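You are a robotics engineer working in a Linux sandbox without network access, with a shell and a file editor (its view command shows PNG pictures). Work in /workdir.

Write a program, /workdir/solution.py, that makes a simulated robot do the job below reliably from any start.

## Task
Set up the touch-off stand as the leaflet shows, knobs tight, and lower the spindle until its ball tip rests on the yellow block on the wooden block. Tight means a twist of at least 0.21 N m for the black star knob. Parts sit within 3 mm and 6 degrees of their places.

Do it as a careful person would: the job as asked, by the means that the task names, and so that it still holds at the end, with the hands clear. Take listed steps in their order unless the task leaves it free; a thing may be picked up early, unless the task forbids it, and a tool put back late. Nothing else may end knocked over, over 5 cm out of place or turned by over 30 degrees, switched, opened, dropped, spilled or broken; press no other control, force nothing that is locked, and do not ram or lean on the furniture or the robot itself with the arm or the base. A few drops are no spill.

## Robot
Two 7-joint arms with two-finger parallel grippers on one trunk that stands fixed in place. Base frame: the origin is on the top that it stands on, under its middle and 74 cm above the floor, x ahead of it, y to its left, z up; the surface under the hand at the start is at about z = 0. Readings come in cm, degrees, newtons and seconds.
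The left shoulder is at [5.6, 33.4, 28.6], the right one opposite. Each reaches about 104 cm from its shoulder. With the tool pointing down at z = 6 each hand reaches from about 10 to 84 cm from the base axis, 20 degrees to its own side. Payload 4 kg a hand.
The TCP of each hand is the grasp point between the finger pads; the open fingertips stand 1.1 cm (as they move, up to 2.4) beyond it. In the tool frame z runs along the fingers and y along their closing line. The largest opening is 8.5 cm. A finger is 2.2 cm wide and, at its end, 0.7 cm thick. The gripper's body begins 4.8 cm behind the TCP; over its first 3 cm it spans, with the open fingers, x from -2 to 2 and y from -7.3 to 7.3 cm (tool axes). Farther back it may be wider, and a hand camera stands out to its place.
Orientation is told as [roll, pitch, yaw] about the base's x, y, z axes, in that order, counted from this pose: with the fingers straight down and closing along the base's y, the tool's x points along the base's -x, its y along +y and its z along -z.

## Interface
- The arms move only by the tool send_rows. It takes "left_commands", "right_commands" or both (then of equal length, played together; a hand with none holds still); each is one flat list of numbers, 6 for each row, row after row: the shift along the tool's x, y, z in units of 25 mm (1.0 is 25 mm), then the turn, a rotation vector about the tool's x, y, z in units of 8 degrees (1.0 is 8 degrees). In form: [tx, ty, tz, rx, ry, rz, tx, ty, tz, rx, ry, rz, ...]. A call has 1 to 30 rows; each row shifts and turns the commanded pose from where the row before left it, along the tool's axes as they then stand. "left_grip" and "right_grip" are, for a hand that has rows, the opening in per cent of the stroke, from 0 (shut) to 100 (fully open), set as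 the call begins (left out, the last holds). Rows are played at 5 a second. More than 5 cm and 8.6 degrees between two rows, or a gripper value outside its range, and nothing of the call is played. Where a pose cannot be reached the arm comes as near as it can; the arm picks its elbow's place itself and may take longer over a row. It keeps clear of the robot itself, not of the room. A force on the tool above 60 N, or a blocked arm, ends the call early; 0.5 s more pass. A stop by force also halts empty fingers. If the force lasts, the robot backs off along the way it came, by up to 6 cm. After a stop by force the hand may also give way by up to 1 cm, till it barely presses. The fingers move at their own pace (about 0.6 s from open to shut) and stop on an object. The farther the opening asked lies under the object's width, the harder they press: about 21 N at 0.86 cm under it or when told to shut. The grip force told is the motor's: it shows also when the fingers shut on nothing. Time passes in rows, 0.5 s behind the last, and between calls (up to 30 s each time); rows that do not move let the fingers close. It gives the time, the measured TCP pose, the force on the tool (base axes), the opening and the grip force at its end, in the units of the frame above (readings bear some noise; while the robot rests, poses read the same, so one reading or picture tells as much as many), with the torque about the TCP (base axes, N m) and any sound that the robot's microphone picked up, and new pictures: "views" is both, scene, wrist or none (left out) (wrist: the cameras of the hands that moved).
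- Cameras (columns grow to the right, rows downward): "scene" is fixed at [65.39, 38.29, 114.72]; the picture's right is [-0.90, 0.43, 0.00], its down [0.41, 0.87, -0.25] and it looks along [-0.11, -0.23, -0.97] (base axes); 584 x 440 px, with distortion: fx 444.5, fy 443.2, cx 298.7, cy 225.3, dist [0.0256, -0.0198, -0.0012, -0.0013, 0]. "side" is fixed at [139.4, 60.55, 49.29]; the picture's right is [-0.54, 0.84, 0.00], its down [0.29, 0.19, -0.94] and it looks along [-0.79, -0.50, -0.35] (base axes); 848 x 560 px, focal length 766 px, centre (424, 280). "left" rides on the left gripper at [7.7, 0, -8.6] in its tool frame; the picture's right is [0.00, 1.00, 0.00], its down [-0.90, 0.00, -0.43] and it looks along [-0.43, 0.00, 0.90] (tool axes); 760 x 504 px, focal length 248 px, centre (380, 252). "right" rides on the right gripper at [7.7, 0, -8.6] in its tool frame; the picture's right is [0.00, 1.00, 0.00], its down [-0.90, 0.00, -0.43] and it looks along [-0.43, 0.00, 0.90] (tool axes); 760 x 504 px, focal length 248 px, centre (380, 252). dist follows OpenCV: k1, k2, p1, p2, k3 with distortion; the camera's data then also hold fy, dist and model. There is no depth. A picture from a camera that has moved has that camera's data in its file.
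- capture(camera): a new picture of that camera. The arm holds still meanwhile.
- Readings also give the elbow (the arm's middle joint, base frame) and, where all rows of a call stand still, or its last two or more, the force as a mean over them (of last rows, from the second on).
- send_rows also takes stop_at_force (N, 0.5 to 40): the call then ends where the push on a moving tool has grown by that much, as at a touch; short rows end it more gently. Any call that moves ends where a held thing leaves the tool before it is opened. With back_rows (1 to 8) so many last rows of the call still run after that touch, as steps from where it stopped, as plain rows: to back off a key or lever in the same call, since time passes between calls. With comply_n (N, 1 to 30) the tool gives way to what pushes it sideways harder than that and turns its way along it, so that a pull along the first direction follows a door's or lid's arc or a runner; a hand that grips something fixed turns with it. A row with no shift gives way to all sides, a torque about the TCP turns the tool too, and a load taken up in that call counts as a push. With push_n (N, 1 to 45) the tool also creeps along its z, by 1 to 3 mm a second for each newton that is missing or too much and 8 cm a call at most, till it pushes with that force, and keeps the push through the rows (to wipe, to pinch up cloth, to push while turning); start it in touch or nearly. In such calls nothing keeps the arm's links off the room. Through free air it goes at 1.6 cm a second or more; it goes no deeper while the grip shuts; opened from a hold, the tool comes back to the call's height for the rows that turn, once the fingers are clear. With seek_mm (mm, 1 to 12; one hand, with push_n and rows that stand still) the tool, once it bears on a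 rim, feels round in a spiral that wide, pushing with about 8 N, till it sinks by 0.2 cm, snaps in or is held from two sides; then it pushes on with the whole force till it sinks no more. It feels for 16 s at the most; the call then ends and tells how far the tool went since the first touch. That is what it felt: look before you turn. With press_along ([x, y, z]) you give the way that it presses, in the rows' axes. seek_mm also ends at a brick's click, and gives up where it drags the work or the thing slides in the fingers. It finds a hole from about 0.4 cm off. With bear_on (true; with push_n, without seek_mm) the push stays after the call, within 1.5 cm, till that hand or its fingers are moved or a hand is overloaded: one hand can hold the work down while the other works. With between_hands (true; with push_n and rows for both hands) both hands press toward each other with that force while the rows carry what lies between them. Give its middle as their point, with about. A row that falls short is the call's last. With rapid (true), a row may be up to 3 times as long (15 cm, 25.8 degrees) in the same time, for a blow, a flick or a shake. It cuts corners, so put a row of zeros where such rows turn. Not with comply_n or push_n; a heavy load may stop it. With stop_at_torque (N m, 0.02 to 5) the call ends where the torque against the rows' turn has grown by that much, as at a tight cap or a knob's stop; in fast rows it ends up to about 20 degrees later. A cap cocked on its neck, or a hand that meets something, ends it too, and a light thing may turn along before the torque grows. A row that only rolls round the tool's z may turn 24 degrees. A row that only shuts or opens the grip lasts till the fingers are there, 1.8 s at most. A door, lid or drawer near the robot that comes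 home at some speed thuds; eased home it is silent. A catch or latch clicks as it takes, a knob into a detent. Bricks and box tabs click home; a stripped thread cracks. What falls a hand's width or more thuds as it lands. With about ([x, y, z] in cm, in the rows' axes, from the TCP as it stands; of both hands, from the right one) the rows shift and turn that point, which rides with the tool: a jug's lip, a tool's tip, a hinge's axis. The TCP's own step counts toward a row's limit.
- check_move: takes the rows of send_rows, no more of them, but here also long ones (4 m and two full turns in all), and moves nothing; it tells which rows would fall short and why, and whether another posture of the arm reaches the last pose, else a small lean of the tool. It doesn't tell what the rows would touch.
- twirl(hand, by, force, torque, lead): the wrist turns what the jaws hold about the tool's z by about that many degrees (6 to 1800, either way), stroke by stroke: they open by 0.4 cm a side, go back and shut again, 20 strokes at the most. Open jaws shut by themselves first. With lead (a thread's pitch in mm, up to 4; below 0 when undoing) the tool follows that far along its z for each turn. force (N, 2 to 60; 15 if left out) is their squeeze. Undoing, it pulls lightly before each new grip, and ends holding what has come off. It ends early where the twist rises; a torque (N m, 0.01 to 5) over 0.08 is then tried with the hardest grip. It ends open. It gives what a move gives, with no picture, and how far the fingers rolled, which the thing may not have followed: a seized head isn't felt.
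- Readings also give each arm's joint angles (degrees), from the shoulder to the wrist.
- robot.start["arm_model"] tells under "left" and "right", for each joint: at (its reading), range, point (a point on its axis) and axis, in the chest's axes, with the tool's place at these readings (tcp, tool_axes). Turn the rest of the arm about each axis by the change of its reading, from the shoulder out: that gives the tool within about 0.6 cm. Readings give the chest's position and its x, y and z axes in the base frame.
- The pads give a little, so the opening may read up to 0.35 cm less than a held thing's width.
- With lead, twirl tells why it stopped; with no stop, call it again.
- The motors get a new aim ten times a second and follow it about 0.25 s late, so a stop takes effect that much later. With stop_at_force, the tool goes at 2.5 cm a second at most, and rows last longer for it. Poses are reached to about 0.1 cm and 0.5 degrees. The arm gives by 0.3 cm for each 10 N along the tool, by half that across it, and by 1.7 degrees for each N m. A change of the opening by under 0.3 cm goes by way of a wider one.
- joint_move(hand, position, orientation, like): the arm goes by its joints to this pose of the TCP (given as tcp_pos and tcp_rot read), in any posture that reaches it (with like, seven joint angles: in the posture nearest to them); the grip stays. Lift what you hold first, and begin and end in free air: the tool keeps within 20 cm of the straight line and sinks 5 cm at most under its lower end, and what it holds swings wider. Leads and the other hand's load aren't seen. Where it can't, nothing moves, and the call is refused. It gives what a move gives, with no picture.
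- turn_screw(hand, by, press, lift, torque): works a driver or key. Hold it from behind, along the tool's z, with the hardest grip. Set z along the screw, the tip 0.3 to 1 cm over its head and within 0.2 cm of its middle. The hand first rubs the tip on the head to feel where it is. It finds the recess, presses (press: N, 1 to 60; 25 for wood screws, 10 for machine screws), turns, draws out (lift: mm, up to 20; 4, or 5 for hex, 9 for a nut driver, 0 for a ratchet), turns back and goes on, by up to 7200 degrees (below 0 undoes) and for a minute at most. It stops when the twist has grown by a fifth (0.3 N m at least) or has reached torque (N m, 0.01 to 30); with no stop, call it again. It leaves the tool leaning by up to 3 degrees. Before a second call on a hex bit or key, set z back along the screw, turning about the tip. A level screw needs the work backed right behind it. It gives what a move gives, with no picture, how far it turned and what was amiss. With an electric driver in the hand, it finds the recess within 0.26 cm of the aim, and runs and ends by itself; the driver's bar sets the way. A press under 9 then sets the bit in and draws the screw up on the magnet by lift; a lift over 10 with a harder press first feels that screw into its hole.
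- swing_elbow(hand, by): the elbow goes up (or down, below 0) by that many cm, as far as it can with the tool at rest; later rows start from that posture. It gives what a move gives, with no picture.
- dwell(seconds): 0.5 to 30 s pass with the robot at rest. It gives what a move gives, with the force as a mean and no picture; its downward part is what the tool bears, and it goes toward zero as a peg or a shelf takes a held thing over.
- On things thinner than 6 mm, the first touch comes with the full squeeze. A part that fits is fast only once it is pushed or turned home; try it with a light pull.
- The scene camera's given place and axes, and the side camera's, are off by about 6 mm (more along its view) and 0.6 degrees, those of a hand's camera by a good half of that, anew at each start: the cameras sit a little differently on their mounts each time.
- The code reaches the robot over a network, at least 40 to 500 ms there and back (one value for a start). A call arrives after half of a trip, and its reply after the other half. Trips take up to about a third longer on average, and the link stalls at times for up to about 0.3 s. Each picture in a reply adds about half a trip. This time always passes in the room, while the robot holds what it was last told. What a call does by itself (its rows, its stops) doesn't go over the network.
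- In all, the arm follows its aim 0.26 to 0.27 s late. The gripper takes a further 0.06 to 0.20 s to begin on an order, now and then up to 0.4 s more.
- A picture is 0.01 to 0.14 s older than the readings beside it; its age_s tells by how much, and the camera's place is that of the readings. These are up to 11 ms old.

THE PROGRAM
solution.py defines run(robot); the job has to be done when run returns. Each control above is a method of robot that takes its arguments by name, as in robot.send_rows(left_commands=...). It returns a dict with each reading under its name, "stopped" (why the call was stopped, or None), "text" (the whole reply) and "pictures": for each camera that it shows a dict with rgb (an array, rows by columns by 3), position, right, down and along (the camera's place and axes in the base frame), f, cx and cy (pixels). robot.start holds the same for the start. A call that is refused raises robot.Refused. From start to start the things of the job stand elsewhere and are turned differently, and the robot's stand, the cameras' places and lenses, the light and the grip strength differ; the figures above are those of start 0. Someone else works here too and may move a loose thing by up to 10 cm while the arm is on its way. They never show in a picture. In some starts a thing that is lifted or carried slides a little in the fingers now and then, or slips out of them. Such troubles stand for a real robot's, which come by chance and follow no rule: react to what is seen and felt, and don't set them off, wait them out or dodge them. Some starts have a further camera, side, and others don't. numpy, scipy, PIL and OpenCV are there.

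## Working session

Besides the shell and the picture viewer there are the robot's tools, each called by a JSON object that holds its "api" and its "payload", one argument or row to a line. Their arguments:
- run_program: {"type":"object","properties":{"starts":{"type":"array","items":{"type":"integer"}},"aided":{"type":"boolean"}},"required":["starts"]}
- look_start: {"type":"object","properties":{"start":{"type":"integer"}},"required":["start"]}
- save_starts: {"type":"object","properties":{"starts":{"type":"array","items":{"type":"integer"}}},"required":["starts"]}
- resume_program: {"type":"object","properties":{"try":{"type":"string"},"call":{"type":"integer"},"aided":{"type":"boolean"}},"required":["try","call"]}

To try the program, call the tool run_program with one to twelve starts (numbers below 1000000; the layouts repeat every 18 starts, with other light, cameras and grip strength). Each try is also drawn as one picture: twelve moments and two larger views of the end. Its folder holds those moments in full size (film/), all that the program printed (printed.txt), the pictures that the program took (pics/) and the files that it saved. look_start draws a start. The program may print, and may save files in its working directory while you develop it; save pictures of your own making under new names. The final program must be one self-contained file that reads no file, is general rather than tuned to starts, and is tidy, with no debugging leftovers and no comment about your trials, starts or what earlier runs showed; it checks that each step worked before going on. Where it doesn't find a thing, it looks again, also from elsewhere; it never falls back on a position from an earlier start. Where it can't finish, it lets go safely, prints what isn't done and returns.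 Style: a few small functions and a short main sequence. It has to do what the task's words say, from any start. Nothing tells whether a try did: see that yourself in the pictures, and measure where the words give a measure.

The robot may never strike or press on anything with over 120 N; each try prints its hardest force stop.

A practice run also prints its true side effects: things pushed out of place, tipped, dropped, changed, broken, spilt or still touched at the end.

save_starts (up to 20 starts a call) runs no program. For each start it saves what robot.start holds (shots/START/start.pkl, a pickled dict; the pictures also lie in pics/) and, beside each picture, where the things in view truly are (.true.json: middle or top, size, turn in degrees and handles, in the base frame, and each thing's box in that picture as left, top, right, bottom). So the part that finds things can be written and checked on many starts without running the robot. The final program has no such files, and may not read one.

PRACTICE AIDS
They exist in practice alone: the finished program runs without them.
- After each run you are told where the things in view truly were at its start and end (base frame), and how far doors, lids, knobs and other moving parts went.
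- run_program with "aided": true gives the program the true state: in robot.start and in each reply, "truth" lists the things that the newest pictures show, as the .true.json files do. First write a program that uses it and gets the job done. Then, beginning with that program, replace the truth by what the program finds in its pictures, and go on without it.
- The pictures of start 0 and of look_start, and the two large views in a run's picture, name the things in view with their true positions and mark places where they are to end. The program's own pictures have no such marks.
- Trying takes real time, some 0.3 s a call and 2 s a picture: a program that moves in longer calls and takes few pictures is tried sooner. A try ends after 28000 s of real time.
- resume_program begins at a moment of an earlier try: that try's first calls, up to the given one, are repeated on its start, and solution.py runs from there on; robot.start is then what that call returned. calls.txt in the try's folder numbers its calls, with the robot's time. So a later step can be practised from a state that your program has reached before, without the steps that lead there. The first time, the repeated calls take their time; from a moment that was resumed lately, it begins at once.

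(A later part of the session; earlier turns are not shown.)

{"api": "run_program", "payload": {
  "starts": [100,101,102,103,104,105,106,107,108,109,110,111]
}}

```text
start 100: the program ran to its end; ended at 971 s after 242 calls; force stops 0; side effects: none; picture: runs/012_start100/film.png
truly, at the start (base frame, cm): small wooden block middle [66.4, 24.3, 2.1], turned 29.0 degrees; yellow setting block middle [80.6, 23.5, 1.2], turned -111.0 degrees; blue bridge middle [91.9, 6.7, 0.8], turned 68.0 degrees; brass guide bushing middle [18.1, 11.7, 1.6], turned -120.0 degrees; bench spindle middle [38.2, 22.5, 1.8], turned -149.0 degrees; black star knob middle [26.6, 1.9, 1.2], turned -68.0 degrees; black star knob middle [9.8, 7.8, 1.2], turned 106.0 degrees; touch-off leaflet middle [43.9, -20.6, 13.3], turned 169.0 degrees
truly, at the end (base frame, cm): small wooden block middle [49.9, 9.4, 3.5], turned 0.0 degrees; yellow setting block middle [49.9, 9.4, 6.2], turned -179.0 degrees; blue bridge middle [50.0, 9.5, 12.6], turned 0.0 degrees; brass guide bushing middle [50.0, 9.5, 12.8], turned -159.0 degrees; bench spindle middle [50.1, 9.5, 13.8], turned -119.0 degrees; black star knob middle [58.8, 9.5, 14.6], turned -72.0 degrees; black star knob middle [41.2, 9.5, 14.6], turned 11.0 degrees
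end_rows stopped in row 8 (left hand): the force on the tool changed by as much [41.22, 9.53, 17.13] [-0.3, 0.2, 0.4] [-0.01, -0.01, 0.03] []
  [185 t665/705] lowered True off [ 0.09 -0.02 -0.01  0.1  -0.1   0.  ] tool tilt 0
      twirl 186 880.0 6 None [41.21, 9.5, 16.96] [-8.0, 43.5, -69.2, 101.4, 43.9, 67.4, 175.4] []
      twirl 187 720.0 5 None [41.2, 9.47, 16.68] [-7.4, 43.5, -68.7, 101.5, 44.2, 67.3, 175.3] []
      twirl 188 552.0 6 the twist at the wrist rose to the torque asked for [41.2, 9.51, 16.51] [17.4, 27.4, -23.9, 101.9, 14.3, 54.6, 33.6] []
  [190 t859/820] == installed second knob True cpu 38
  [195 t871/831] recognise bushing merit 0.87 shown 1.00 moved [-0.03 -0.02 -0.  ] tilt 0
  [195 t871/831] study bushing [18.05 11.63  1.55] 
  [202 t886/843] picked bushing right tilt 0 width 5.02 off [ 0.06  0.    0.01  0.   -0.    0.  ]
  [205 t890/849] gauge 0.71 0.77 0.77 0.78 0.78 slid [0.   0.   0.01] ry -1.3 
      stop 209 send_rows stopped in row 8 (right hand): the force on the tool changed by as muc [50.03, 9.57, 16.79] [-0.6, -0.6, -0.7] [0.0, 0.04, 0.04] []
  [209 t898/858] lowered True off [-0.05 -0.09  1.34 -0.1   0.41  0.17] tool tilt 2
  [210 t898/859] gauge 0.77 0.81 0.80 0.81 0.81 slid [0. 0. 0.] ry -0.0 
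the bushing did not come home
  [213 t903/867] gauge 0.74 0.76 0.75 0.77 0.75 slid [0. 0. 0.] ry -0.0 
      stop 217 send_rows stopped in row 13 (right hand): the force on the tool changed by as mu [49.88, 9.49, 15.52] [0.1, 0.8, -0.5] [0.0, 0.02, 0.02] []
  [217 t912/878] lowered True off [-0.02 -0.01  0.07 -0.1   0.21  0.17] tool tilt 2
  [220 t917/884] seated? bushing True 0.74 [-0.    0.05  0.07 -0.16 -0.39 -0.  ] 
  [220 t917/884] == installed bushing True cpu 41
  [223 t926/895] recognise spindle merit 0.78 shown 1.00 moved [0.01 0.04 0.  ] tilt 90
  [223 t926/895] study spindle [38.22 22.55  1.82] 
  [230 t940/907] picked spindle right tilt 15 width 3.56 off [-0.07 -0.   -0.08  0.   -0.2  -0.  ]
  [233 t947/918] gauge 0.14 0.01 0.23 0.03 0.19 slid [0. 0. 0.] ry 0.0 
      stop 237 send_rows stopped in row 30 (right hand): the force on the tool changed by as mu [50.66, 8.57, 17.03] [-0.5, 0.5, -1.9] [-0.01, 0.04, -0.02] []
  [237 t960/933] lowered True off [-0.    0.11  0.06 -0.08  0.    0.05] tool tilt 75
  [240 t966/939] seated? spindle True 0.43 [-0.06 -0.03 -0.02 -0.33 -0.3   0.  ] 
  [240 t966/939] == installed spindle True cpu 46
The stand is set up and the spindle rests on the block.
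  [242 t971/943] end 12:35:44

start 101: the program ran to its end; ended at 748 s after 165 calls; force stops 0; side effects: none; picture: runs/012_start101/film.png
truly, at the start (base frame, cm): small wooden block middle [22.5, 6.3, 2.1], turned 159.0 degrees; yellow setting block middle [6.7, 9.6, 1.2], turned 32.0 degrees; blue bridge middle [44.1, 14.3, 0.8], turned 0.0 degrees; brass guide bushing middle [17.5, -49.2, 1.6], turned -18.0 degrees; bench spindle middle [14.5, -14.7, 1.8], turned -135.0 degrees; black star knob middle [34.5, -40.4, 1.2], turned 173.0 degrees; black star knob middle [37.9, -19.0, 1.2], turned -31.0 degrees; touch-off leaflet middle [54.8, -18.3, 13.3], turned -94.0 degrees
truly, at the end (base frame, cm): small wooden block middle [25.5, -15.1, 3.5], turned 90.0 degrees; yellow setting block middle [25.5, -15.1, 6.2], turned 90.0 degrees; blue bridge middle [25.5, -15.0, 12.6], turned -90.0 degrees; brass guide bushing middle [25.6, -15.1, 12.8], turned 97.0 degrees; bench spindle middle [25.6, -15.1, 13.8], turned -70.0 degrees; black star knob middle [25.5, -23.8, 14.6], turned -174.0 degrees; black star knob middle [25.5, -6.2, 14.6], turned 27.0 degrees
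103 t428/481] == installed first knob True cpu 21
  [106 t434/488] recognise second knob merit 0.74 shown 1.00 moved [-0.12 -0.05 -0.  ] tilt 0
  [106 t434/488] study second knob [ 34.46 -40.47   1.15] 
  [113 t449/501] picked second knob right tilt 0 width 2.98 off [0.06 0.   0.01 0.   0.3  0.  ]
  [115 t452/505] gauge 0.54 0.62 0.69 0.60 0.68 slid [ 0.  0. -0.] ry 3.4 
      stop 119 send_rows stopped in row 8 (right hand): the force on the tool changed by as muc [25.53, -23.84, 17.5] [-0.1, 0.4, 1.0] [0.05, -0.13, -0.01] []
  [119 t460/514] lowered True off [ 0.02 -0.    0.   -0.09  0.1  -0.1 ] tool tilt 1
      twirl 120 850.0 6 None [25.48, -23.83, 17.29] [13.0, -0.8, -11.5, 136.3, -0.3, 43.9, -154.9] []
      twirl 121 720.0 5 None [25.46, -23.87, 17.01] [12.4, -0.1, -12.7, 136.3, 0.3, 43.7, -156.4] []
      twirl 122 578.0 6 the twist at the wrist rose to the torque asked for [25.48, -23.83, 16.73] [11.1, 0.5, -13.4, 136.5, -0.1, 43.0, 41.1] []
  [124 t653/669] == installed second knob True cpu 23
  [127 t659/674] recognise bushing merit 0.89 shown 1.00 moved [0.06 0.01 0.  ] tilt 0
  [127 t659/674] study bushing [ 17.44 -49.29   1.55] 
  [134 t673/681] picked bushing right tilt 15 width 5.06 off [-0.01  0.   -0.07  0.   -0.2   0.  ]
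  [137 t680/686] gauge 0.67 0.78 0.82 0.79 0.81 slid [0.01 0.   0.02] ry -0.9 
      stop 141 send_rows stopped in row 12 (right hand): the force on the tool changed by as mu [25.57, -14.89, 15.7] [0.5, 0.2, 0.9] [0.02, 0.07, 0.01] []
  [141 t688/692] lowered True off [ 0.04  0.01  0.18 -0.1   0.22 -0.15] tool tilt 14
  [144 t693/695] seated? bushing True 0.76 [-0.01  0.04  0.08 -0.89 -0.44 -0.  ] 
  [144 t693/695] == installed bushing True cpu 25
  [147 t705/705] recognise spindle merit 0.80 shown 1.00 moved [-0.06 -0.    0.  ] tilt 90
  [147 t705/705] study spindle [ 14.43 -14.79   1.82] 
  [154 t720/712] picked spindle right tilt 27 width 3.6 off [ 0.03  0.   -0.1   0.   -0.1   0.  ]
  [157 t728/719] gauge 0.44 0.57 0.62 0.57 0.60 slid [0.04 0.   0.02] ry -0.1 
      stop 161 send_rows stopped in row 29 (right hand): the force on the tool changed by as mu [26.89, -16.39, 17.35] [-2.8, 1.4, -3.1] [0.01, -0.01, -0.02] []
  [161 t739/727] lowered True off [-0.11 -0.02  0.02 -0.04 -0.29  0.19] tool tilt 68
  [164 t744/731] seated? spindle True 0.49 [ 0.14  0.   -0.05  0.05  0.24  0.  ] 
  [164 t744/731] == installed spindle True cpu 28
The stand is set up and the spindle rests on the block.
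  [165 t748/733] end 12:32:14

start 102: the program ran to its end; ended at 806 s after 202 calls; force stops 0; side effects: none; picture: runs/012_start102/film.png
truly, at the start (base frame, cm): small wooden block middle [72.5, 25.2, 2.1], turned 117.0 degrees; yellow setting block middle [74.6, 11.9, 1.2], turned -25.0 degrees; blue bridge middle [88.4, 0.0, 0.8], turned -67.0 degrees; brass guide bushing middle [17.6, -1.6, 1.6], turned -17.0 degrees; bench spindle middle [13.3, 15.6, 1.8], turned -113.0 degrees; black star knob middle [31.4, -6.2, 1.2], turned 36.0 degrees; black star knob middle [25.6, 5.4, 1.2], turned -99.0 degrees; touch-off leaflet middle [55.5, -20.1, 13.3], turned 179.0 degrees
truly, at the end (base frame, cm): small wooden block middle [50.0, 9.5, 3.5], turned 0.0 degrees; yellow setting block middle [50.0, 9.5, 6.2], turned 0.0 degrees; blue bridge middle [50.0, 9.5, 12.6], turned 0.0 degrees; brass guide bushing middle [50.0, 9.5, 12.8], turned 44.0 degrees; bench spindle middle [50.0, 9.5, 13.8], turned 128.0 degrees; black star knob middle [58.8, 9.5, 14.6], turned 110.0 degrees; black star knob middle [41.2, 9.5, 14.6], turned -82.0 degrees
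 tool tilt 0
      twirl 139 880.0 6 None [41.2, 9.5, 16.97] [-7.4, 42.2, -67.6, 101.7, 42.9, 66.1, 175.3] []
      twirl 140 720.0 5 None [41.17, 9.55, 16.89] [-8.3, 44.0, -70.4, 101.9, 45.4, 67.8, 172.8] []
      twirl 141 552.0 6 the twist at the wrist rose to the torque asked for [41.2, 9.47, 16.81] [14.0, 27.5, -28.0, 102.2, 15.7, 54.2, 31.9] []
  [143 t661/654] == installed second knob True cpu 25
  [146 t667/660] recognise bushing merit 0.86 shown 1.00 moved [ 0.01 -0.01  0.  ] tilt 0
  [146 t667/660] study bushing [17.55 -1.64  1.55] 
  [153 t681/666] picked bushing left tilt 7 width 4.91 off [-0.01 -0.   -0.05 -0.    0.   -0.  ]
  [155 t684/670] gauge 0.69 0.79 0.66 0.80 0.69 slid [-0.01 -0.   -0.06] ry -0.7 
      stop 159 send_rows stopped in row 13 (left hand): the force on the tool changed by as muc [50.07, 9.54, 15.63] [-0.5, 0.3, 0.3] [0.02, 0.02, -0.02] []
  [159 t693/675] lowered True off [-0.02  0.03  0.2   0.    0.11 -0.11] tool tilt 7
  [162 t698/679] seated? bushing True 0.71 [-0.03 -0.04  0.09 -0.09 -0.3  -0.  ] 
  [162 t698/679] == installed bushing True cpu 28
  [168 t715/691] recognise spindle merit 0.80 shown 1.00 moved [ 0.07 -0.04  0.  ] tilt 90
  [168 t715/691] study spindle [13.31 15.57  1.82] 
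  [175 t729/698] picked spindle right tilt 0 width 3.63 off [ 0.02  0.    0.01  0.   -0.    0.  ]
  [178 t742/711] gauge 0.41 0.28 0.32 0.21 0.32 slid [-0.21  0.    1.83] ry 16.5 
  [182 t754/719] lowered False off [-0.13 -0.02 -0.52  0.    0.1  -0.21] tool tilt 74
the spindle did not come home
  [185 t760/725] gauge 0.56 0.57 0.47 0.57 0.45 slid [ 0.  0. -0.] ry 0.0 
      stop 189 send_rows stopped in row 22 (right hand): the force on the tool changed by as mu [48.56, 8.63, 20.9] [2.1, 1.3, -3.2] [0.03, -0.08, -0.01] []
  [189 t769/731] lowered True off [-0.1   0.02  2.03 -0.11  0.5  -0.22] tool tilt 74
  [190 t769/732] gauge 0.59 0.60 0.47 0.59 0.53 slid [-0.  0.  0.] ry 0.0 
the spindle did not come home
  [193 t775/737] gauge 0.57 0.57 0.42 0.57 0.43 slid [-0.  0.  0.] ry -0.0 
      stop 197 send_rows stopped in row 30 (right hand): the force on the tool changed by as mu [48.81, 8.8, 18.39] [-0.4, -0.1, -3.1] [0.02, -0.03, -0.02] []
  [197 t786/745] lowered True off [-0.02 -0.03 -0.49 -0.2  -0.    0.37] tool tilt 74
  [200 t792/748] seated? spindle True 0.44 [-0.05  0.17 -0.03  0.64  0.64  0.  ] 
  [200 t792/748] == installed spindle True cpu 35
The stand is set up and the spindle rests on the block.
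  [202 t806/755] end 12:33:05

start 103: the program ran to its end; ended at 845 s after 199 calls; force stops 0; side effects: none; picture: runs/012_start103/film.png
truly, at the start (base frame, cm): small wooden block middle [22.6, 33.1, 2.1], turned -35.0 degrees; yellow setting block middle [24.5, 44.1, 1.2], turned 141.0 degrees; blue bridge middle [39.5, 44.2, 0.8], turned 72.0 degrees; brass guide bushing middle [11.9, 1.1, 1.6], turned 145.0 degrees; bench spindle middle [8.4, 15.6, 1.8], turned 93.0 degrees; black star knob middle [36.7, -19.2, 1.2], turned 104.0 degrees; black star knob middle [15.0, -8.2, 1.2], turned -32.0 degrees; touch-off leaflet middle [48.8, 9.5, 13.3], turned -87.0 degrees
truly, at the end (base frame, cm): small wooden block middle [25.5, 10.0, 3.5], turned -90.0 degrees; yellow setting block middle [25.6, 10.0, 6.2], turned 90.0 degrees; blue bridge middle [25.5, 9.9, 12.6], turned -90.0 degrees; brass guide bushing middle [25.6, 10.0, 12.8], turned 179.0 degrees; bench spindle middle [25.6, 10.0, 13.8], turned 177.0 degrees; black star knob middle [25.5, 1.2, 14.6], turned 125.0 degrees; black star knob middle [25.5, 18.8, 14.6], turned 53.0 degrees
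rows stopped in row 8 (right hand): the force on the tool changed by as muc [25.6, 10.04, 17.33] [-1.1, 0.0, -1.0] [0.03, 0.02, 0.01] []
  [146 t717/716] lowered True off [-0.06 -0.    1.44  0.1   0.02 -0.01] tool tilt 7
  [147 t717/717] gauge 0.65 0.77 0.79 0.83 0.85 slid [ 0.   -0.    0.01] ry 1.2 
the bushing did not come home
  [150 t722/722] gauge 0.67 0.81 0.81 0.81 0.81 slid [-0.    0.   -0.01] ry 0.5 
      stop 154 send_rows stopped in row 15 (right hand): the force on the tool changed by as mu [25.55, 10.0, 15.68] [-0.8, -1.0, 0.4] [0.04, 0.05, 0.03] []
  [154 t733/731] lowered True off [-0.03  0.02 -0.21 -0.2  -0.27  0.03] tool tilt 8
  [157 t739/735] seated? bushing True 0.75 [ 0.02  0.05  0.1  -0.45 -0.21  0.  ] 
  [157 t739/735] == installed bushing True cpu 31
  [161 t752/745] recognise spindle merit 0.83 shown 1.00 moved [-0.07  0.12  0.  ] tilt 90
  [161 t752/745] study spindle [ 8.43 15.74  1.82] 
  [168 t768/753] picked spindle right tilt 23 width 3.57 off [-0.05 -0.   -0.04 -0.    0.4   0.  ]
  [171 t780/762] gauge 0.40 0.43 0.37 0.42 0.42 slid [ 0. -0. -0.] ry 0.0 
      stop 175 send_rows stopped in row 20 (right hand): the force on the tool changed by as mu [26.25, 9.28, 19.58] [-0.2, -0.5, -4.1] [-0.04, -0.03, 0.02] []
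  [175 t790/768] lowered True off [-0.08 -0.08  2.5  -0.39  0.    0.22] tool tilt 67
  [176 t790/770] gauge 0.46 0.53 0.47 0.52 0.58 slid [0.01 0.   0.  ] ry 2.5 
the spindle did not come home
  [179 t797/775] gauge 0.40 0.42 0.39 0.42 0.41 slid [-0. -0. -0.] ry 0.0 
      stop 183 send_rows stopped in row 20 (right hand): the force on the tool changed by as mu [26.25, 9.21, 19.61] [0.2, -1.0, -3.5] [-0.07, -0.06, -0.02] []
  [183 t808/781] lowered True off [-0.02 -0.11  2.57 -0.35 -0.08 -0.26] tool tilt 70
  [184 t808/783] gauge 0.48 0.53 0.53 0.53 0.51 slid [-0.  0.  0.] ry -0.0 
the spindle did not come home
  [187 t814/789] gauge 0.38 0.43 0.45 0.43 0.40 slid [-0. -0. -0.] ry -0.0 
      stop 191 send_rows stopped in row 29 (right hand): the force on the tool changed by as mu [26.43, 9.1, 17.15] [0.1, 0.2, -3.3] [-0.03, -0.01, 0.0] []
  [191 t826/802] lowered True off [-0.09 -0.01  0.11  0.   -0.08  0.2 ] tool tilt 70
  [194 t833/809] seated? spindle False 0.31 [ 0.04  0.02  0.02  0.62 -0.01 -0.  ] 
  [198 t840/815] seated? spindle True 0.45 [-0.06  0.    0.01 -0.37 -0.26  0.  ] 
  [198 t840/815] == installed spindle True cpu 36
The stand is set up and the spindle rests on the block.
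  [199 t844/817] end 12:33:39

start 104: the program ran to its end; ended at 924 s after 251 calls; force stops 0; side effects: none; picture: runs/012_start104/film.png
truly, at the start (base frame, cm): small wooden block middle [6.8, 13.0, 2.1], turned 163.0 degrees; yellow setting block middle [19.6, 16.5, 1.2], turned 14.0 degrees; blue bridge middle [36.2, 28.9, 0.8], turned -24.0 degrees; brass guide bushing middle [34.8, -40.8, 1.6], turned -125.0 degrees; bench spindle middle [37.3, -22.4, 1.8], turned 138.0 degrees; black star knob middle [13.8, -1.4, 1.2], turned 141.0 degrees; black star knob middle [25.3, -41.7, 1.2], turned 144.0 degrees; touch-off leaflet middle [52.5, -2.4, 13.3], turned -96.0 degrees
truly, at the end (base frame, cm): small wooden block middle [25.5, -4.9, 3.5], turned 89.0 degrees; yellow setting block middle [25.5, -4.9, 6.2], turned -90.0 degrees; blue bridge middle [25.5, -5.0, 12.6], turned -90.0 degrees; brass guide bushing middle [25.5, -5.0, 12.8], turned -33.0 degrees; bench spindle middle [25.5, -5.1, 13.8], turned 76.0 degrees; black star knob middle [25.5, 3.8, 14.6], turned 146.0 degrees; black star knob middle [25.5, -13.8, 14.6], turned -38.0 degrees
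20 0.03 0.21 slid [0.33 0.   0.19] ry 7.0 
      stop 202 send_rows stopped in row 23 (left hand): the force on the tool changed by as muc [26.89, -4.22, 19.01] [0.7, 0.4, -5.2] [0.05, -0.12, -0.02] []
  [202 t814/727] lowered True off [ 0.24 -0.06  1.56 -0.12 -0.53  0.08] tool tilt 67
  [203 t814/730] gauge 0.26 0.17 0.12 0.15 0.24 slid [ 0.05 -0.    0.02] ry -2.9 
the spindle did not come home
  [206 t821/739] gauge 0.25 0.11 0.20 0.05 0.23 slid [-0.  0. -0.] ry -0.0 
      stop 210 send_rows stopped in row 21 (left hand): the force on the tool changed by as muc [26.6, -4.42, 19.92] [0.8, -0.5, -3.1] [0.03, -0.1, 0.01] []
  [210 t832/750] lowered True off [ 0.16 -0.09  2.36 -0.09 -0.18  0.08] tool tilt 64
  [211 t832/752] gauge 0.41 0.47 0.39 0.47 0.44 slid [ 0. -0. -0.] ry -0.0 
the spindle did not come home
  [214 t838/761] gauge 0.22 0.13 0.24 0.06 0.24 slid [0. 0. 0.] ry 0.0 
      stop 218 send_rows stopped in row 25 (left hand): the force on the tool changed by as muc [26.7, -4.28, 18.69] [0.9, 0.5, -5.1] [0.03, -0.11, -0.02] []
  [218 t851/773] lowered True off [ 0.03 -0.    1.13 -0.04 -0.18 -0.01] tool tilt 64
  [219 t851/775] gauge 0.38 0.41 0.33 0.40 0.43 slid [ 0. -0. -0.] ry 0.0 
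the spindle did not come home
      stop 222 joint_move None [56.92, 39.73, 11.07] [-0.6, -0.9, -0.4] [0.02, 0.04, 0.0] ['heard: thud']
the spindle left the fingers
  [226 t864/797] found spindle [54.42 45.85  1.82] tilt 90 
      stop 227 joint_move stopped (left hand): the held thing left the tool; the commanded pose  [56.9, 39.71, 11.06] [0.3, 1.4, -1.3] [-0.03, 0.03, 0.0] []
the left arm met something on its way
  [230 t874/809] recognise spindle merit 0.74 shown 1.00 moved [-0.15 -0.35  0.  ] tilt 90
  [230 t874/809] study spindle [54.28 45.5   1.82] 
  [237 t890/822] picked spindle left tilt 37 width 3.54 off [ 0.02  0.   -0.02 -0.    0.   -0.  ]
  [240 t897/834] gauge 0.27 0.18 0.24 0.13 0.26 slid [ 0.02 -0.    0.02] ry -0.1 
      stop 244 send_rows stopped in row 29 (left hand): the force on the tool changed by as muc [26.31, -4.74, 17.37] [-0.5, 0.1, -2.5] [0.03, 0.0, -0.02] []
  [244 t910/848] lowered True off [-0.05  0.03  0.06  0.06 -0.04 -0.18] tool tilt 52
  [247 t916/855] seated? spindle False 0.31 [-0.06  0.1  -0.07  0.91  0.57  0.  ] 
  [250 t921/860] seated? spindle True 0.51 [ 0.02  0.08 -0.01  0.01 -0.06 -0.  ] 
  [250 t921/860] == installed spindle True cpu 59
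The stand is set up and the spindle rests on the block.
  [251 t924/862] end 12:35:20

start 105: the program ran to its end; ended at 770 s after 181 calls; force stops 0; side effects: none; picture: runs/012_start105/film.png
truly, at the start (base frame, cm): small wooden block middle [20.7, 54.0, 2.1], turned 7.0 degrees; yellow setting block middle [14.6, 21.4, 1.2], turned -162.0 degrees; blue bridge middle [29.6, 34.0, 0.8], turned 112.0 degrees; brass guide bushing middle [36.1, 6.2, 1.6], turned 81.0 degrees; bench spindle middle [19.9, -29.9, 1.8], turned 128.0 degrees; black star knob middle [14.3, -14.6, 1.2], turned 150.0 degrees; black star knob middle [29.5, -32.7, 1.2], turned -173.0 degrees; touch-off leaflet middle [51.9, 3.7, 13.3], turned -93.0 degrees
truly, at the end (base frame, cm): small wooden block middle [25.5, 5.0, 3.5], turned -90.0 degrees; yellow setting block middle [25.6, 5.1, 6.2], turned -90.0 degrees; blue bridge middle [25.5, 4.9, 12.6], turned 90.0 degrees; brass guide bushing middle [25.5, 4.9, 12.8], turned 57.0 degrees; bench spindle middle [25.6, 5.0, 13.8], turned -176.0 degrees; black star knob middle [25.5, 13.8, 14.6], turned 164.0 degrees; black star knob middle [25.5, -3.8, 14.6], turned -114.0 degrees
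 second knob merit 0.75 shown 1.00 moved [-0.09  0.2   0.  ] tilt 0
  [117 t454/483] study second knob [ 29.55 -32.66   1.15] 
  [124 t471/497] picked second knob left tilt 0 width 2.96 off [ 0.01  0.   -0.06  0.    0.    0.  ]
  [127 t476/504] gauge 0.49 0.66 0.65 0.66 0.63 slid [ 0.  0. -0.] ry 0.0 
      stop 131 send_rows stopped in row 9 (left hand): the force on the tool changed by as much [25.52, -3.82, 17.24] [0.2, -0.3, 0.9] [-0.04, -0.02, -0.04] []
  [131 t486/513] lowered True off [-0.04  0.    0.02 -0.1   0.   -0.1 ] tool tilt 0
      twirl 132 1000.0 6 None [25.5, -3.83, 16.93] [18.7, 46.0, -74.1, 102.5, 47.4, 70.0, 172.9] []
      twirl 133 900.0 6 None [25.5, -3.82, 16.63] [18.1, 46.5, -74.7, 103.4, 48.3, 69.1, 172.1] []
      twirl 134 244.0 4 the twist at the wrist rose to the torque asked for [25.5, -3.79, 16.57] [38.4, 27.2, -32.3, 104.6, 17.2, 52.1, 35.3] []
  [136 t666/644] == installed second knob True cpu 21
  [140 t674/651] recognise bushing merit 0.74 shown 1.00 moved [-0.04  0.04  0.  ] tilt 0
  [140 t674/651] study bushing [36.11  6.25  1.55] 
  [147 t690/658] picked bushing left tilt 0 width 4.98 off [-0.14  0.   -0.09  0.   -0.    0.  ]
  [150 t694/662] gauge 0.58 0.70 0.71 0.76 0.73 slid [ 0.   -0.   -0.12] ry 0.6 
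      stop 154 send_rows stopped in row 13 (left hand): the force on the tool changed by as muc [25.51, 5.06, 15.51] [-0.3, 0.2, 0.5] [-0.03, 0.05, -0.02] []
  [154 t704/668] lowered True off [ 0.03  0.01  0.09 -0.1  -0.09  0.02] tool tilt 1
  [157 t709/672] seated? bushing True 0.74 [ 0.02  0.03  0.1  -0.3   0.2  -0.  ] 
  [157 t709/672] == installed bushing True cpu 24
  [160 t719/680] recognise spindle merit 0.79 shown 1.00 moved [0.04 0.05 0.  ] tilt 90
  [160 t719/680] study spindle [ 19.89 -29.88   1.82] 
  [167 t736/687] picked spindle left tilt 37 width 3.62 off [ 0.03  0.   -0.05  0.   -0.1   0.  ]
  [170 t743/694] gauge 0.56 0.63 0.63 0.63 0.61 slid [-0.  0. -0.] ry -0.2 
      stop 174 send_rows stopped in row 29 (left hand): the force on the tool changed by as muc [25.11, 4.15, 17.33] [0.4, -0.3, -2.8] [-0.02, 0.05, 0.01] []
  [174 t755/701] lowered True off [ 0.   -0.05  0.05 -0.    0.06  0.02] tool tilt 52
  [177 t762/705] seated? spindle False 0.28 [-0.01  0.12 -0.12 -0.19  0.14  0.  ] 
  [180 t767/709] seated? spindle True 0.62 [ 0.13 -0.13 -0.09 -1.16 -0.42 -0.  ] 
  [180 t767/709] == installed spindle True cpu 28
The stand is set up and the spindle rests on the block.
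  [181 t770/710] end 12:32:18

start 106: the program ran to its end; ended at 871 s after 209 calls; force stops 0; side effects: none; picture: runs/012_start106/film.png
truly, at the start (base frame, cm): small wooden block middle [48.2, -32.6, 2.1], turned -132.0 degrees; yellow setting block middle [29.6, -22.7, 1.2], turned -111.0 degrees; blue bridge middle [28.7, -2.8, 0.8], turned 174.0 degrees; brass guide bushing middle [65.6, -21.6, 1.6], turned 99.0 degrees; bench spindle middle [65.1, -0.6, 2.1], turned 151.0 degrees; black star knob middle [96.2, 0.3, 1.2], turned 120.0 degrees; black star knob middle [55.3, 3.3, 1.2], turned -72.0 degrees; touch-off leaflet middle [54.9, 19.2, 13.3], turned -4.0 degrees
truly, at the end (base frame, cm): small wooden block middle [60.1, -9.5, 3.5], turned 0.0 degrees; yellow setting block middle [60.1, -9.5, 6.2], turned -180.0 degrees; blue bridge middle [60.0, -9.5, 12.6], turned -180.0 degrees; brass guide bushing middle [60.1, -9.5, 12.8], turned 125.0 degrees; bench spindle middle [60.1, -9.5, 13.8], turned 170.0 degrees; black star knob middle [68.8, -9.5, 14.6], turned 112.0 degrees; black star knob middle [51.2, -9.5, 14.6], turned -82.0 degrees
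580] recognise second knob merit 0.74 shown 1.00 moved [-0.05 -0.02 -0.01] tilt 0
  [144 t538/580] study second knob [28.98 -3.97  1.15] 
  [151 t554/593] picked second knob right tilt 0 width 3.2 off [-0.04  0.   -0.02  0.    0.3  -0.  ]
  [153 t560/600] gauge 0.64 0.66 0.50 0.66 0.53 slid [0. 0. 0.] ry -0.0 
      stop 157 send_rows stopped in row 9 (right hand): the force on the tool changed by as muc [68.74, -9.51, 17.17] [0.0, -0.9, 0.3] [0.03, 0.02, 0.01] []
  [157 t570/606] lowered True off [-0.05 -0.04 -0.01 -0.    0.   -0.  ] tool tilt 1
      twirl 158 870.0 6 None [68.73, -9.52, 16.95] [27.4, 59.0, 25.1, 37.3, -21.3, 86.9, -162.5] []
      twirl 159 710.0 5 None [68.82, -9.45, 16.74] [27.2, 58.5, 23.8, 38.6, -20.4, 85.3, -152.4] []
      twirl 160 562.0 6 the twist at the wrist rose to the torque asked for [68.8, -9.5, 16.53] [20.5, 58.3, 1.4, 37.5, -1.8, 84.3, -27.3] []
  [162 t763/700] == installed second knob True cpu 31
  [166 t770/707] recognise bushing merit 0.82 shown 1.00 moved [0.01 0.03 0.  ] tilt 0
  [166 t770/707] study bushing [ 65.61 -21.55   1.55] 
  [173 t787/715] picked bushing right tilt 0 width 5.04 off [ 0.04  0.   -0.14  0.   -0.1   0.  ]
  [176 t790/718] gauge 0.69 0.69 0.74 0.70 0.73 slid [0. 0. 0.] ry -0.0 
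      stop 180 send_rows stopped in row 14 (right hand): the force on the tool changed by as mu [60.11, -9.51, 15.5] [-0.6, 0.2, 0.0] [-0.02, 0.04, -0.02] []
  [180 t800/724] lowered True off [-0.05  0.01 -0.09  0.    0.2  -0.09] tool tilt 0
  [183 t806/729] seated? bushing True 0.72 [ 0.06 -0.04  0.08  0.18  0.08 -0.  ] 
  [183 t806/729] == installed bushing True cpu 33
  [187 t816/737] recognise spindle merit 0.77 shown 1.00 moved [ 0.05 -0.07  0.04] tilt 90
  [187 t816/737] study spindle [16.89 13.7   1.82] 
  [194 t833/744] picked spindle right tilt 8 width 3.54 off [ 0.04  0.   -0.05 -0.    0.1   0.  ]
  [197 t840/750] gauge 0.46 0.45 0.44 0.45 0.42 slid [-0.  0.  0.] ry 0.0 
      stop 201 send_rows stopped in row 30 (right hand): the force on the tool changed by as mu [60.11, -10.72, 16.72] [-0.5, 0.0, -3.5] [-0.01, -0.01, -0.02] []
  [201 t852/757] lowered True off [ 0.1   0.04  0.01 -0.2  -0.1   0.1 ] tool tilt 82
  [204 t858/762] seated? spindle False 0.30 [ 0.03 -0.1   0.06 -0.62  0.31  0.  ] 
  [208 t866/769] seated? spindle True 0.60 [ 0.07 -0.03 -0.11 -0.35  0.31 -0.  ] 
  [208 t866/769] == installed spindle True cpu 36
The stand is set up and the spindle rests on the block.
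  [209 t870/772] end 12:33:20

start 107: the program ran to its end; ended at 816 s after 212 calls; force stops 0; side effects: none; picture: runs/012_start107/film.png
truly, at the start (base frame, cm): small wooden block middle [47.5, -1.6, 2.1], turned 3.0 degrees; yellow setting block middle [58.7, 26.2, 1.2], turned -47.0 degrees; blue bridge middle [79.4, -1.1, 0.8], turned 134.0 degrees; brass guide bushing middle [20.6, 6.7, 1.6], turned -119.0 degrees; bench spindle middle [-0.1, 12.9, 1.8], turned -175.0 degrees; black star knob middle [25.8, 22.1, 1.2], turned -156.0 degrees; black star knob middle [39.8, 22.8, 1.2], turned -137.0 degrees; touch-off leaflet middle [41.2, -21.7, 13.3], turned 168.0 degrees
truly, at the end (base frame, cm): small wooden block middle [40.0, 9.6, 3.5], turned 0.0 degrees; yellow setting block middle [40.0, 9.6, 6.2], turned 0.0 degrees; blue bridge middle [40.0, 9.5, 12.6], turned 180.0 degrees; brass guide bushing middle [40.0, 9.6, 12.8], turned -82.0 degrees; bench spindle middle [40.0, 9.6, 13.8], turned -146.0 degrees; black star knob middle [31.2, 9.5, 14.6], turned 34.0 degrees; black star knob middle [48.8, 9.5, 14.6], turned -113.0 degrees
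topped in row 9 (right hand): the force on the tool changed by as muc [31.28, 9.44, 17.28] [-0.5, -0.4, 1.1] [-0.01, -0.02, 0.0] []
  [156 t510/584] lowered True off [-0.06 -0.08  0.18  0.    0.1  -0.1 ] tool tilt 0
      twirl 157 910.0 6 None [31.29, 9.54, 16.97] [90.1, 39.6, 52.6, 90.6, -34.0, 66.4, -174.8] []
      twirl 158 720.0 5 None [31.23, 9.56, 16.8] [91.2, 40.2, 53.3, 90.4, -33.3, 66.3, -175.8] []
      twirl 159 688.0 6 the twist at the wrist rose to the torque asked for [31.2, 9.5, 16.52] [80.5, 35.5, 34.0, 89.7, -21.1, 61.8, -126.4] []
  [161 t706/686] == installed second knob True cpu 29
  [165 t713/693] recognise bushing merit 0.84 shown 0.89 moved [0.01 0.08 0.  ] tilt 0
  [165 t713/693] study bushing [20.6   6.71  1.55] 
  [172 t728/700] picked bushing right tilt 0 width 5.1 off [-0.02  0.    0.01  0.    0.    0.  ]
  [175 t733/705] gauge 0.68 0.74 0.75 0.77 0.76 slid [0. 0. 0.] ry 0.0 
      stop 179 send_rows stopped in row 13 (right hand): the force on the tool changed by as mu [40.06, 9.57, 15.5] [-0.5, -0.4, 0.9] [-0.01, 0.0, 0.02] []
  [179 t742/711] lowered True off [ 0.07  0.08  0.06 -0.2  -0.1   0.17] tool tilt 0
  [182 t746/715] seated? bushing True 0.76 [-0.04 -0.06  0.06 -0.47  0.09 -0.  ] 
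  [182 t746/715] == installed bushing True cpu 33
  [185 t755/722] recognise spindle merit 0.76 shown 1.00 moved [-0.06  0.17  0.  ] tilt 90
  [185 t755/722] study spindle [-0.11 12.93  1.82] 
  [192 t769/729] picked spindle right tilt 15 width 3.69 off [0.04 0.   0.06 0.   0.19 0.  ]
  [195 t777/737] gauge 0.26 0.23 0.29 0.11 0.25 slid [-0.39  0.    1.91] ry -27.1 
      stop 199 send_rows stopped in row 21 (right hand): the force on the tool changed by as mu [40.81, 8.74, 21.06] [0.5, -0.2, -4.7] [-0.01, -0.03, -0.01] []
  [199 t789/744] lowered True off [ 0.18 -0.04  2.4   0.05 -0.28 -0.04] tool tilt 63
  [200 t789/746] gauge 0.42 0.57 0.58 0.57 0.55 slid [0.09 0.   0.05] ry 4.5 
the spindle did not come home
  [203 t794/750] gauge 0.49 0.50 0.45 0.51 0.44 slid [-0.  0. -0.] ry -0.0 
      stop 207 send_rows stopped in row 29 (right hand): the force on the tool changed by as mu [41.06, 8.52, 18.71] [0.4, 0.4, -3.8] [0.03, -0.03, -0.04] []
  [207 t805/757] lowered True off [ 0.04 -0.07  0.05 -0.04 -0.   -0.02] tool tilt 67
  [210 t811/761] seated? spindle True 0.53 [-0.18  0.06 -0.03  1.04  1.25  0.  ] 
  [210 t811/761] == installed spindle True cpu 37
The stand is set up and the spindle rests on the block.
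  [212 t816/763] end 12:33:13

start 108: the program ran to its end; ended at 1057 s after 340 calls; force stops 0; side effects: none; picture: runs/012_start108/film.png
truly, at the start (base frame, cm): small wooden block middle [66.4, 23.0, 2.1], turned -9.0 degrees; yellow setting block middle [89.2, 14.8, 1.2], turned 20.0 degrees; blue bridge middle [87.8, -1.0, 0.8], turned 34.0 degrees; brass guide bushing middle [30.4, -1.8, 1.6], turned 175.0 degrees; bench spindle middle [56.2, -3.8, 1.8], turned -120.0 degrees; black star knob middle [22.3, 2.2, 1.2], turned 134.0 degrees; black star knob middle [21.0, 17.7, 1.2], turned 110.0 degrees; touch-off leaflet middle [49.7, -20.5, 13.3], turned 171.0 degrees
truly, at the end (base frame, cm): small wooden block middle [50.1, 9.5, 3.5], turned 1.0 degrees; yellow setting block middle [50.1, 9.5, 6.2], turned 1.0 degrees; blue bridge middle [50.0, 9.5, 12.6], turned 0.0 degrees; brass guide bushing middle [49.9, 9.5, 12.8], turned 110.0 degrees; bench spindle middle [49.9, 9.5, 13.8], turned -20.0 degrees; black star knob middle [58.8, 9.5, 14.6], turned 125.0 degrees; black star knob middle [41.2, 9.5, 14.6], turned -39.0 degrees
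nd second knob [12.96 14.26  1.15] tilt 0 
  [279 t759/784] recognise second knob merit 0.78 shown 1.00 moved [0.07 0.   0.  ] tilt 0
  [279 t759/784] study second knob [13.02 14.27  1.15] 
  [286 t774/795] picked second knob right tilt 0 width 2.96 off [-0.08  0.    0.01  0.   -0.2   0.  ]
  [288 t776/800] gauge 0.51 0.74 0.67 0.72 0.67 slid [-0.    0.    0.19] ry -0.7 
      stop 292 send_rows stopped in row 9 (right hand): the force on the tool changed by as muc [41.31, 9.39, 17.35] [0.8, -0.2, 0.7] [-0.04, 0.0, 0.0] []
  [292 t785/809] lowered True off [-0.06 -0.09  0.01 -0.   -0.   -0.  ] tool tilt 0
      twirl 293 1000.0 6 None [41.2, 9.54, 17.02] [70.6, 43.0, 39.1, 76.5, -28.0, 70.1, -174.3] []
      twirl 294 900.0 6 None [41.18, 9.51, 16.75] [71.0, 42.7, 38.0, 77.3, -26.1, 68.4, -175.8] []
      twirl 295 244.0 4 the twist at the wrist rose to the torque asked for [41.21, 9.51, 16.77] [48.1, 39.2, -4.4, 76.4, 3.7, 63.9, -32.0] []
  [297 t964/988] == installed second knob True cpu 74
  [300 t970/996] recognise bushing merit 0.88 shown 1.00 moved [ 0.01 -0.06  0.  ] tilt 0
  [300 t970/996] study bushing [30.39 -1.81  1.55] 
  [307 t985/1007] picked bushing right tilt 0 width 5.05 off [-0.04  0.    0.03  0.   -0.    0.  ]
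  [310 t989/1012] gauge 0.73 0.79 0.78 0.80 0.80 slid [-0.  0. -0.] ry -1.0 
      stop 314 send_rows stopped in row 13 (right hand): the force on the tool changed by as mu [49.86, 9.46, 15.5] [0.4, -0.5, 1.2] [0.02, 0.01, 0.02] []
  [314 t998/1020] lowered True off [-0.01 -0.05  0.08  0.    0.01 -0.28] tool tilt 1
  [317 t1002/1025] seated? bushing True 0.75 [-0.01  0.06  0.07 -0.15 -0.16  0.  ] 
  [317 t1002/1025] == installed bushing True cpu 77
  [321 t1009/1033] recognise spindle merit 0.76 shown 1.00 moved [-0.05  0.07  0.  ] tilt 90
  [321 t1009/1033] study spindle [56.14 -3.77  1.82] 
  [328 t1023/1042] picked spindle right tilt 30 width 3.57 off [ 0.07 -0.   -0.13  0.    0.   -0.  ]
  [331 t1030/1052] gauge 0.59 0.72 0.71 0.71 0.62 slid [-0.02 -0.    0.01] ry 0.7 
      stop 335 send_rows stopped in row 30 (right hand): the force on the tool changed by as mu [49.18, 8.77, 17.19] [0.3, 0.2, -2.3] [-0.01, 0.0, 0.03] []
  [335 t1042/1064] lowered True off [-0.07  0.04 -0.13  0.1   0.01  0.09] tool tilt 59
  [338 t1048/1069] seated? spindle True 0.59 [ 0.07  0.02  0.07  0.03 -0.23 -0.  ] 
  [338 t1048/1069] == installed spindle True cpu 80
The stand is set up and the spindle rests on the block.
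  [340 t1057/1074] end 12:38:50

start 109: the program ran to its end; ended at 1066 s after 251 calls; force stops 0; side effects: none; picture: runs/012_start109/film.png
truly, at the start (base frame, cm): small wooden block middle [68.0, 20.1, 2.1], turned 66.0 degrees; yellow setting block middle [83.3, 27.1, 1.2], turned -65.0 degrees; blue bridge middle [85.5, 0.1, 0.8], turned -102.0 degrees; brass guide bushing middle [20.7, -10.8, 1.6], turned -16.0 degrees; bench spindle middle [48.8, 7.2, 3.2], turned 5.0 degrees; black star knob middle [16.7, 4.3, 1.2], turned -66.0 degrees; black star knob middle [23.6, 22.7, 1.2], turned 100.0 degrees; touch-off leaflet middle [54.8, -19.5, 13.3], turned -175.0 degrees
truly, at the end (base frame, cm): small wooden block middle [50.0, 9.5, 3.5], turned -1.0 degrees; yellow setting block middle [50.0, 9.5, 6.2], turned 0.0 degrees; blue bridge middle [50.0, 9.5, 12.6], turned 180.0 degrees; brass guide bushing middle [20.7, -10.8, 1.6], turned -16.0 degrees; bench spindle middle [51.8, 27.1, 1.8], turned 1.0 degrees; black star knob middle [58.8, 9.5, 14.9], turned -160.0 degrees; black star knob middle [23.6, 22.7, 1.2], turned 100.0 degrees
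.9] [0.0, -0.01, 0.04] []
  [225 t895/845] lowered True off [ 0.42 -0.   -0.32 -0.5  -0.1   0.01] tool tilt 5
      twirl 226 811.0 6 the twist at the wrist rose to the torque asked for [58.9, 9.44, 16.46] [10.3, 51.7, -33.7, 59.8, 26.2, 80.8, 100.8] []
      twirl 227 -831.0 6 None [58.88, 9.45, 16.7] [38.3, 50.0, 33.8, 60.8, -24.7, 81.8, -158.8] []
the knob did not screw down
  [233 t1035/985] recognise first knob merit 0.68 shown 0.95 moved [ 0.19 -0.5  -0.46] tilt 0
  [233 t1035/985] study first knob [58.85  9.41 14.55] 
      stop 240 send_rows stopped in row 1 (left hand): the force on the tool changed by as much [58.85, 9.35, 16.41] [-0.2, 0.2, 0.4] [0.0, 0.01, -0.01] []
  [240 t1047/994] picked first knob left tilt 0 width 3.2 off [-0.05  0.    0.    0.    0.2   0.  ]
      stop 241 joint_move stopped (left hand): the arm was blocked; the commanded pose is now th [58.88, 9.44, 16.53] [0.5, 0.1, 0.2] [-0.05, -0.12, -0.05] []
the left arm met something on its way
      stop 242 joint_move stopped (left hand): the arm was blocked; the commanded pose is now th [58.83, 9.69, 16.6] [-0.1, -0.9, -1.1] [-0.02, -0.19, 0.0] []
the left arm met something on its way
      stop 243 joint_move stopped (left hand): the arm was blocked; the commanded pose is now th [58.83, 9.69, 16.62] [-1.3, -0.8, 0.9] [0.13, -0.41, -0.04] []
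the left arm met something on its way
      stop 244 joint_move stopped (left hand): the arm was blocked; the commanded pose is now th [58.83, 9.69, 16.65] [-2.0, 1.4, -0.4] [0.11, -0.64, 0.0] []
the left arm met something on its way
      stop 245 joint_move stopped (left hand): the arm was blocked; the commanded pose is now th [58.82, 9.7, 16.7] [-2.8, 1.5, -0.8] [0.0, -0.49, -0.02] []
the left arm met something on its way
  [245 t1055/1002] == installed first knob False cpu 43
      stop 247 joint_move stopped (left hand): the arm was blocked; the commanded pose is now th [59.28, 10.14, 16.96] [-2.7, 0.7, 0.7] [-0.04, -0.19, -0.03] []
the left arm met something on its way
      stop 249 joint_move stopped (left hand): the arm was blocked; the commanded pose is now th [59.62, 10.83, 17.01] [-3.9, 3.5, -3.4] [0.06, -0.19, -0.09] []
the left arm met something on its way
      stop 250 joint_move stopped (left hand): the held thing left the tool; the commanded pose  [69.33, 16.3, 19.61] [0.1, 0.7, 1.0] [-0.01, 0.02, 0.0] []
the first knob left the fingers
Not in place: first knob, second knob, bushing, spindle
  [251 t1066/1012] end 12:37:46

start 110: the program ran to its end; ended at 759 s after 167 calls; force stops 0; side effects: none; picture: runs/012_start110/film.png
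truly, at the start (base frame, cm): small wooden block middle [69.3, 16.1, 2.1], turned 80.0 degrees; yellow setting block middle [54.1, 21.6, 1.2], turned -165.0 degrees; blue bridge middle [88.9, 18.7, 0.8], turned -14.0 degrees; brass guide bushing middle [37.7, 22.0, 1.6], turned -171.0 degrees; bench spindle middle [59.3, -2.0, 1.8], turned 66.0 degrees; black star knob middle [30.9, 4.5, 1.2], turned 91.0 degrees; black star knob middle [17.9, 23.0, 1.2], turned 118.0 degrees; touch-off leaflet middle [47.0, -17.9, 13.3], turned 178.0 degrees
truly, at the end (base frame, cm): small wooden block middle [50.0, 9.4, 3.5], turned 0.0 degrees; yellow setting block middle [50.0, 9.4, 6.2], turned -180.0 degrees; blue bridge middle [50.0, 9.5, 12.6], turned 0.0 degrees; brass guide bushing middle [50.0, 9.5, 12.8], turned 130.0 degrees; bench spindle middle [50.0, 9.5, 13.8], turned 142.0 degrees; black star knob middle [41.2, 9.5, 14.6], turned 94.0 degrees; black star knob middle [58.8, 9.5, 14.6], turned 102.0 degrees
6.4, 3.0] []
  [102 t430/472] == installed first knob True cpu 21
  [106 t441/482] recognise second knob merit 0.79 shown 1.00 moved [ 0.11 -0.05  0.  ] tilt 0
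  [106 t441/482] study second knob [30.93  4.45  1.15] 
  [113 t458/496] picked second knob left tilt 0 width 2.95 off [-0.02  0.    0.06  0.   -0.1   0.  ]
  [115 t460/501] gauge 0.51 0.60 0.59 0.62 0.52 slid [ 0.    0.   -0.03] ry 0.2 
      stop 119 send_rows stopped in row 9 (left hand): the force on the tool changed by as much [41.18, 9.51, 17.08] [-0.1, 0.3, 0.6] [-0.04, 0.07, 0.01] []
  [119 t470/511] lowered True off [ 0.01  0.    0.01 -0.1   0.    0.  ] tool tilt 0
      twirl 120 940.0 6 None [41.2, 9.5, 16.79] [-7.7, 42.1, -67.8, 102.6, 43.6, 65.3, 175.4] []
      twirl 121 720.0 5 None [41.23, 9.47, 16.65] [-8.0, 43.9, -69.7, 102.1, 45.2, 67.0, 173.8] []
      twirl 122 475.0 5 the twist at the wrist rose to the torque asked for [41.16, 9.49, 16.54] [2.9, 31.9, -45.2, 102.7, 26.7, 56.2, 86.4] []
  [124 t652/660] == installed second knob True cpu 22
  [128 t663/669] recognise bushing merit 0.84 shown 1.00 moved [-0.08 -0.15  0.  ] tilt 0
  [128 t663/669] study bushing [37.7  21.97  1.55] 
  [135 t679/676] picked bushing right tilt 0 width 5.06 off [ 0.03  0.   -0.08  0.    0.3   0.  ]
  [138 t684/680] gauge 0.73 0.74 0.79 0.77 0.80 slid [0. 0. 0.] ry -0.0 
      stop 142 send_rows stopped in row 14 (right hand): the force on the tool changed by as mu [50.0, 9.51, 15.52] [0.3, -0.7, 0.8] [0.03, 0.0, 0.0] []
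  [142 t693/686] lowered True off [-0.02 -0.04 -0.01  0.    0.4  -0.22] tool tilt 1
  [145 t698/690] seated? bushing True 0.77 [-0.04 -0.05  0.1  -0.12 -0.01  0.  ] 
  [145 t698/690] == installed bushing True cpu 25
  [149 t706/696] recognise spindle merit 0.76 shown 1.00 moved [-0.09  0.07  0.  ] tilt 90
  [149 t706/696] study spindle [59.22 -2.02  1.82] 
  [156 t722/704] picked spindle right tilt 23 width 3.58 off [ 0.02  0.   -0.1   0.   -0.3   0.  ]
  [159 t731/712] gauge 0.56 0.67 0.60 0.72 0.54 slid [-0.06  0.    0.03] ry 0.3 
      stop 163 send_rows stopped in row 30 (right hand): the force on the tool changed by as mu [49.24, 8.81, 17.03] [0.5, -0.4, -3.2] [-0.04, 0.01, -0.01] []
  [163 t744/720] lowered True off [ 0.08  0.01 -0.12 -0.28  0.11  0.04] tool tilt 67
  [166 t750/724] seated? spindle True 0.56 [-0.17  0.09  0.05  0.06  1.49 -0.  ] 
  [166 t750/724] == installed spindle True cpu 28
The stand is set up and the spindle rests on the block.
  [167 t759/728] end 12:32:09

start 111: the program ran to its end; ended at 806 s after 193 calls; force stops 0; side effects: none; picture: runs/012_start111/film.png
truly, at the start (base frame, cm): small wooden block middle [53.7, -32.7, 2.1], turned -176.0 degrees; yellow setting block middle [54.2, 1.3, 1.2], turned -14.0 degrees; blue bridge middle [29.3, -8.9, 0.8], turned 98.0 degrees; brass guide bushing middle [58.6, -24.1, 1.6], turned -4.0 degrees; bench spindle middle [68.5, -19.2, 1.8], turned 86.0 degrees; black star knob middle [96.4, 0.3, 1.2], turned -19.0 degrees; black star knob middle [65.0, 1.2, 1.2], turned -3.0 degrees; touch-off leaflet middle [58.9, 16.6, 13.3], turned 2.0 degrees
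truly, at the end (base frame, cm): small wooden block middle [60.1, -9.5, 3.5], turned -180.0 degrees; yellow setting block middle [60.0, -9.5, 6.2], turned 1.0 degrees; blue bridge middle [60.0, -9.5, 12.6], turned 0.0 degrees; brass guide bushing middle [60.0, -9.5, 12.8], turned -15.0 degrees; bench spindle middle [60.0, -9.4, 13.8], turned 151.0 degrees; black star knob middle [68.8, -9.5, 14.6], turned -98.0 degrees; black star knob middle [51.2, -9.5, 14.6], turned 39.0 degrees
 force on the tool changed by as muc [68.78, -9.44, 16.99] [-0.5, -0.2, 0.3] [0.06, 0.02, -0.02] []
  [137 t491/521] lowered True off [ 0.07 -0.04 -0.01 -0.    0.1   0.  ] tool tilt 0
      twirl 138 790.0 5 None [68.8, -9.51, 16.74] [26.2, 58.1, 20.8, 38.9, -18.2, 84.7, -157.9] []
      twirl 139 720.0 5 None [68.69, -9.56, 16.51] [27.4, 58.0, 24.2, 40.2, -20.9, 84.2, -156.9] []
      twirl 140 630.0 6 the twist at the wrist rose to the torque asked for [68.83, -9.55, 16.38] [20.3, 57.7, 1.2, 39.1, -1.9, 82.7, -27.2] []
  [142 t688/641] == installed second knob True cpu 23
  [145 t694/648] recognise bushing merit 0.83 shown 1.00 moved [ 0.09 -0.04  0.  ] tilt 0
  [145 t694/648] study bushing [ 58.55 -23.99   1.55] 
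  [152 t710/655] picked bushing right tilt 8 width 4.93 off [-0.09  0.   -0.18  0.   -0.2   0.  ]
  [155 t713/659] gauge 0.66 0.72 0.77 0.76 0.76 slid [-0.    0.   -0.03] ry -0.1 
      stop 159 send_rows stopped in row 8 (right hand): the force on the tool changed by as muc [60.2, -9.4, 17.08] [-0.1, -0.5, 1.4] [0.02, -0.04, -0.01] []
  [159 t721/664] lowered True off [-0.18 -0.05  1.48 -0.    0.19  0.05] tool tilt 7
  [160 t721/666] gauge 0.68 0.72 0.77 0.73 0.77 slid [-0.    0.    0.01] ry 0.5 
the bushing did not come home
  [163 t726/670] gauge 0.65 0.73 0.80 0.76 0.78 slid [-0.  0. -0.] ry -0.5 
      stop 167 send_rows stopped in row 13 (right hand): the force on the tool changed by as mu [59.99, -9.45, 15.63] [0.2, -1.0, -1.2] [-0.02, 0.02, -0.02] []
  [167 t736/677] lowered True off [-0.1  -0.01  0.02  0.    0.14 -0.25] tool tilt 7
  [170 t741/681] seated? bushing True 0.74 [ 0.03  0.14  0.13 -0.26  0.45  0.  ] 
  [170 t741/681] == installed bushing True cpu 26
  [174 t747/686] recognise spindle merit 0.79 shown 1.00 moved [ 0.06 -0.12  0.  ] tilt 90
  [174 t747/686] study spindle [ 68.43 -19.1    1.82] 
  [181 t762/694] picked spindle right tilt 7 width 3.56 off [ 0.08  0.   -0.02  0.    0.3   0.  ]
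  [184 t775/704] gauge 0.27 -0.02 0.24 -0.01 0.24 slid [-0.04 -0.    0.  ] ry 1.0 
      stop 188 send_rows stopped in row 29 (right hand): the force on the tool changed by as mu [59.51, -10.52, 16.82] [1.6, 1.0, -3.1] [0.0, -0.05, -0.02] []
  [188 t788/712] lowered True off [-0.07 -0.08 -0.06  0.19 -0.19 -0.37] tool tilt 82
  [191 t794/716] seated? spindle True 0.51 [ 0.09 -0.01 -0.02 -0.12 -0.63  0.  ] 
  [191 t794/716] == installed spindle True cpu 29
The stand is set up and the spindle rests on the block.
  [193 t806/721] end 12:32:57
```

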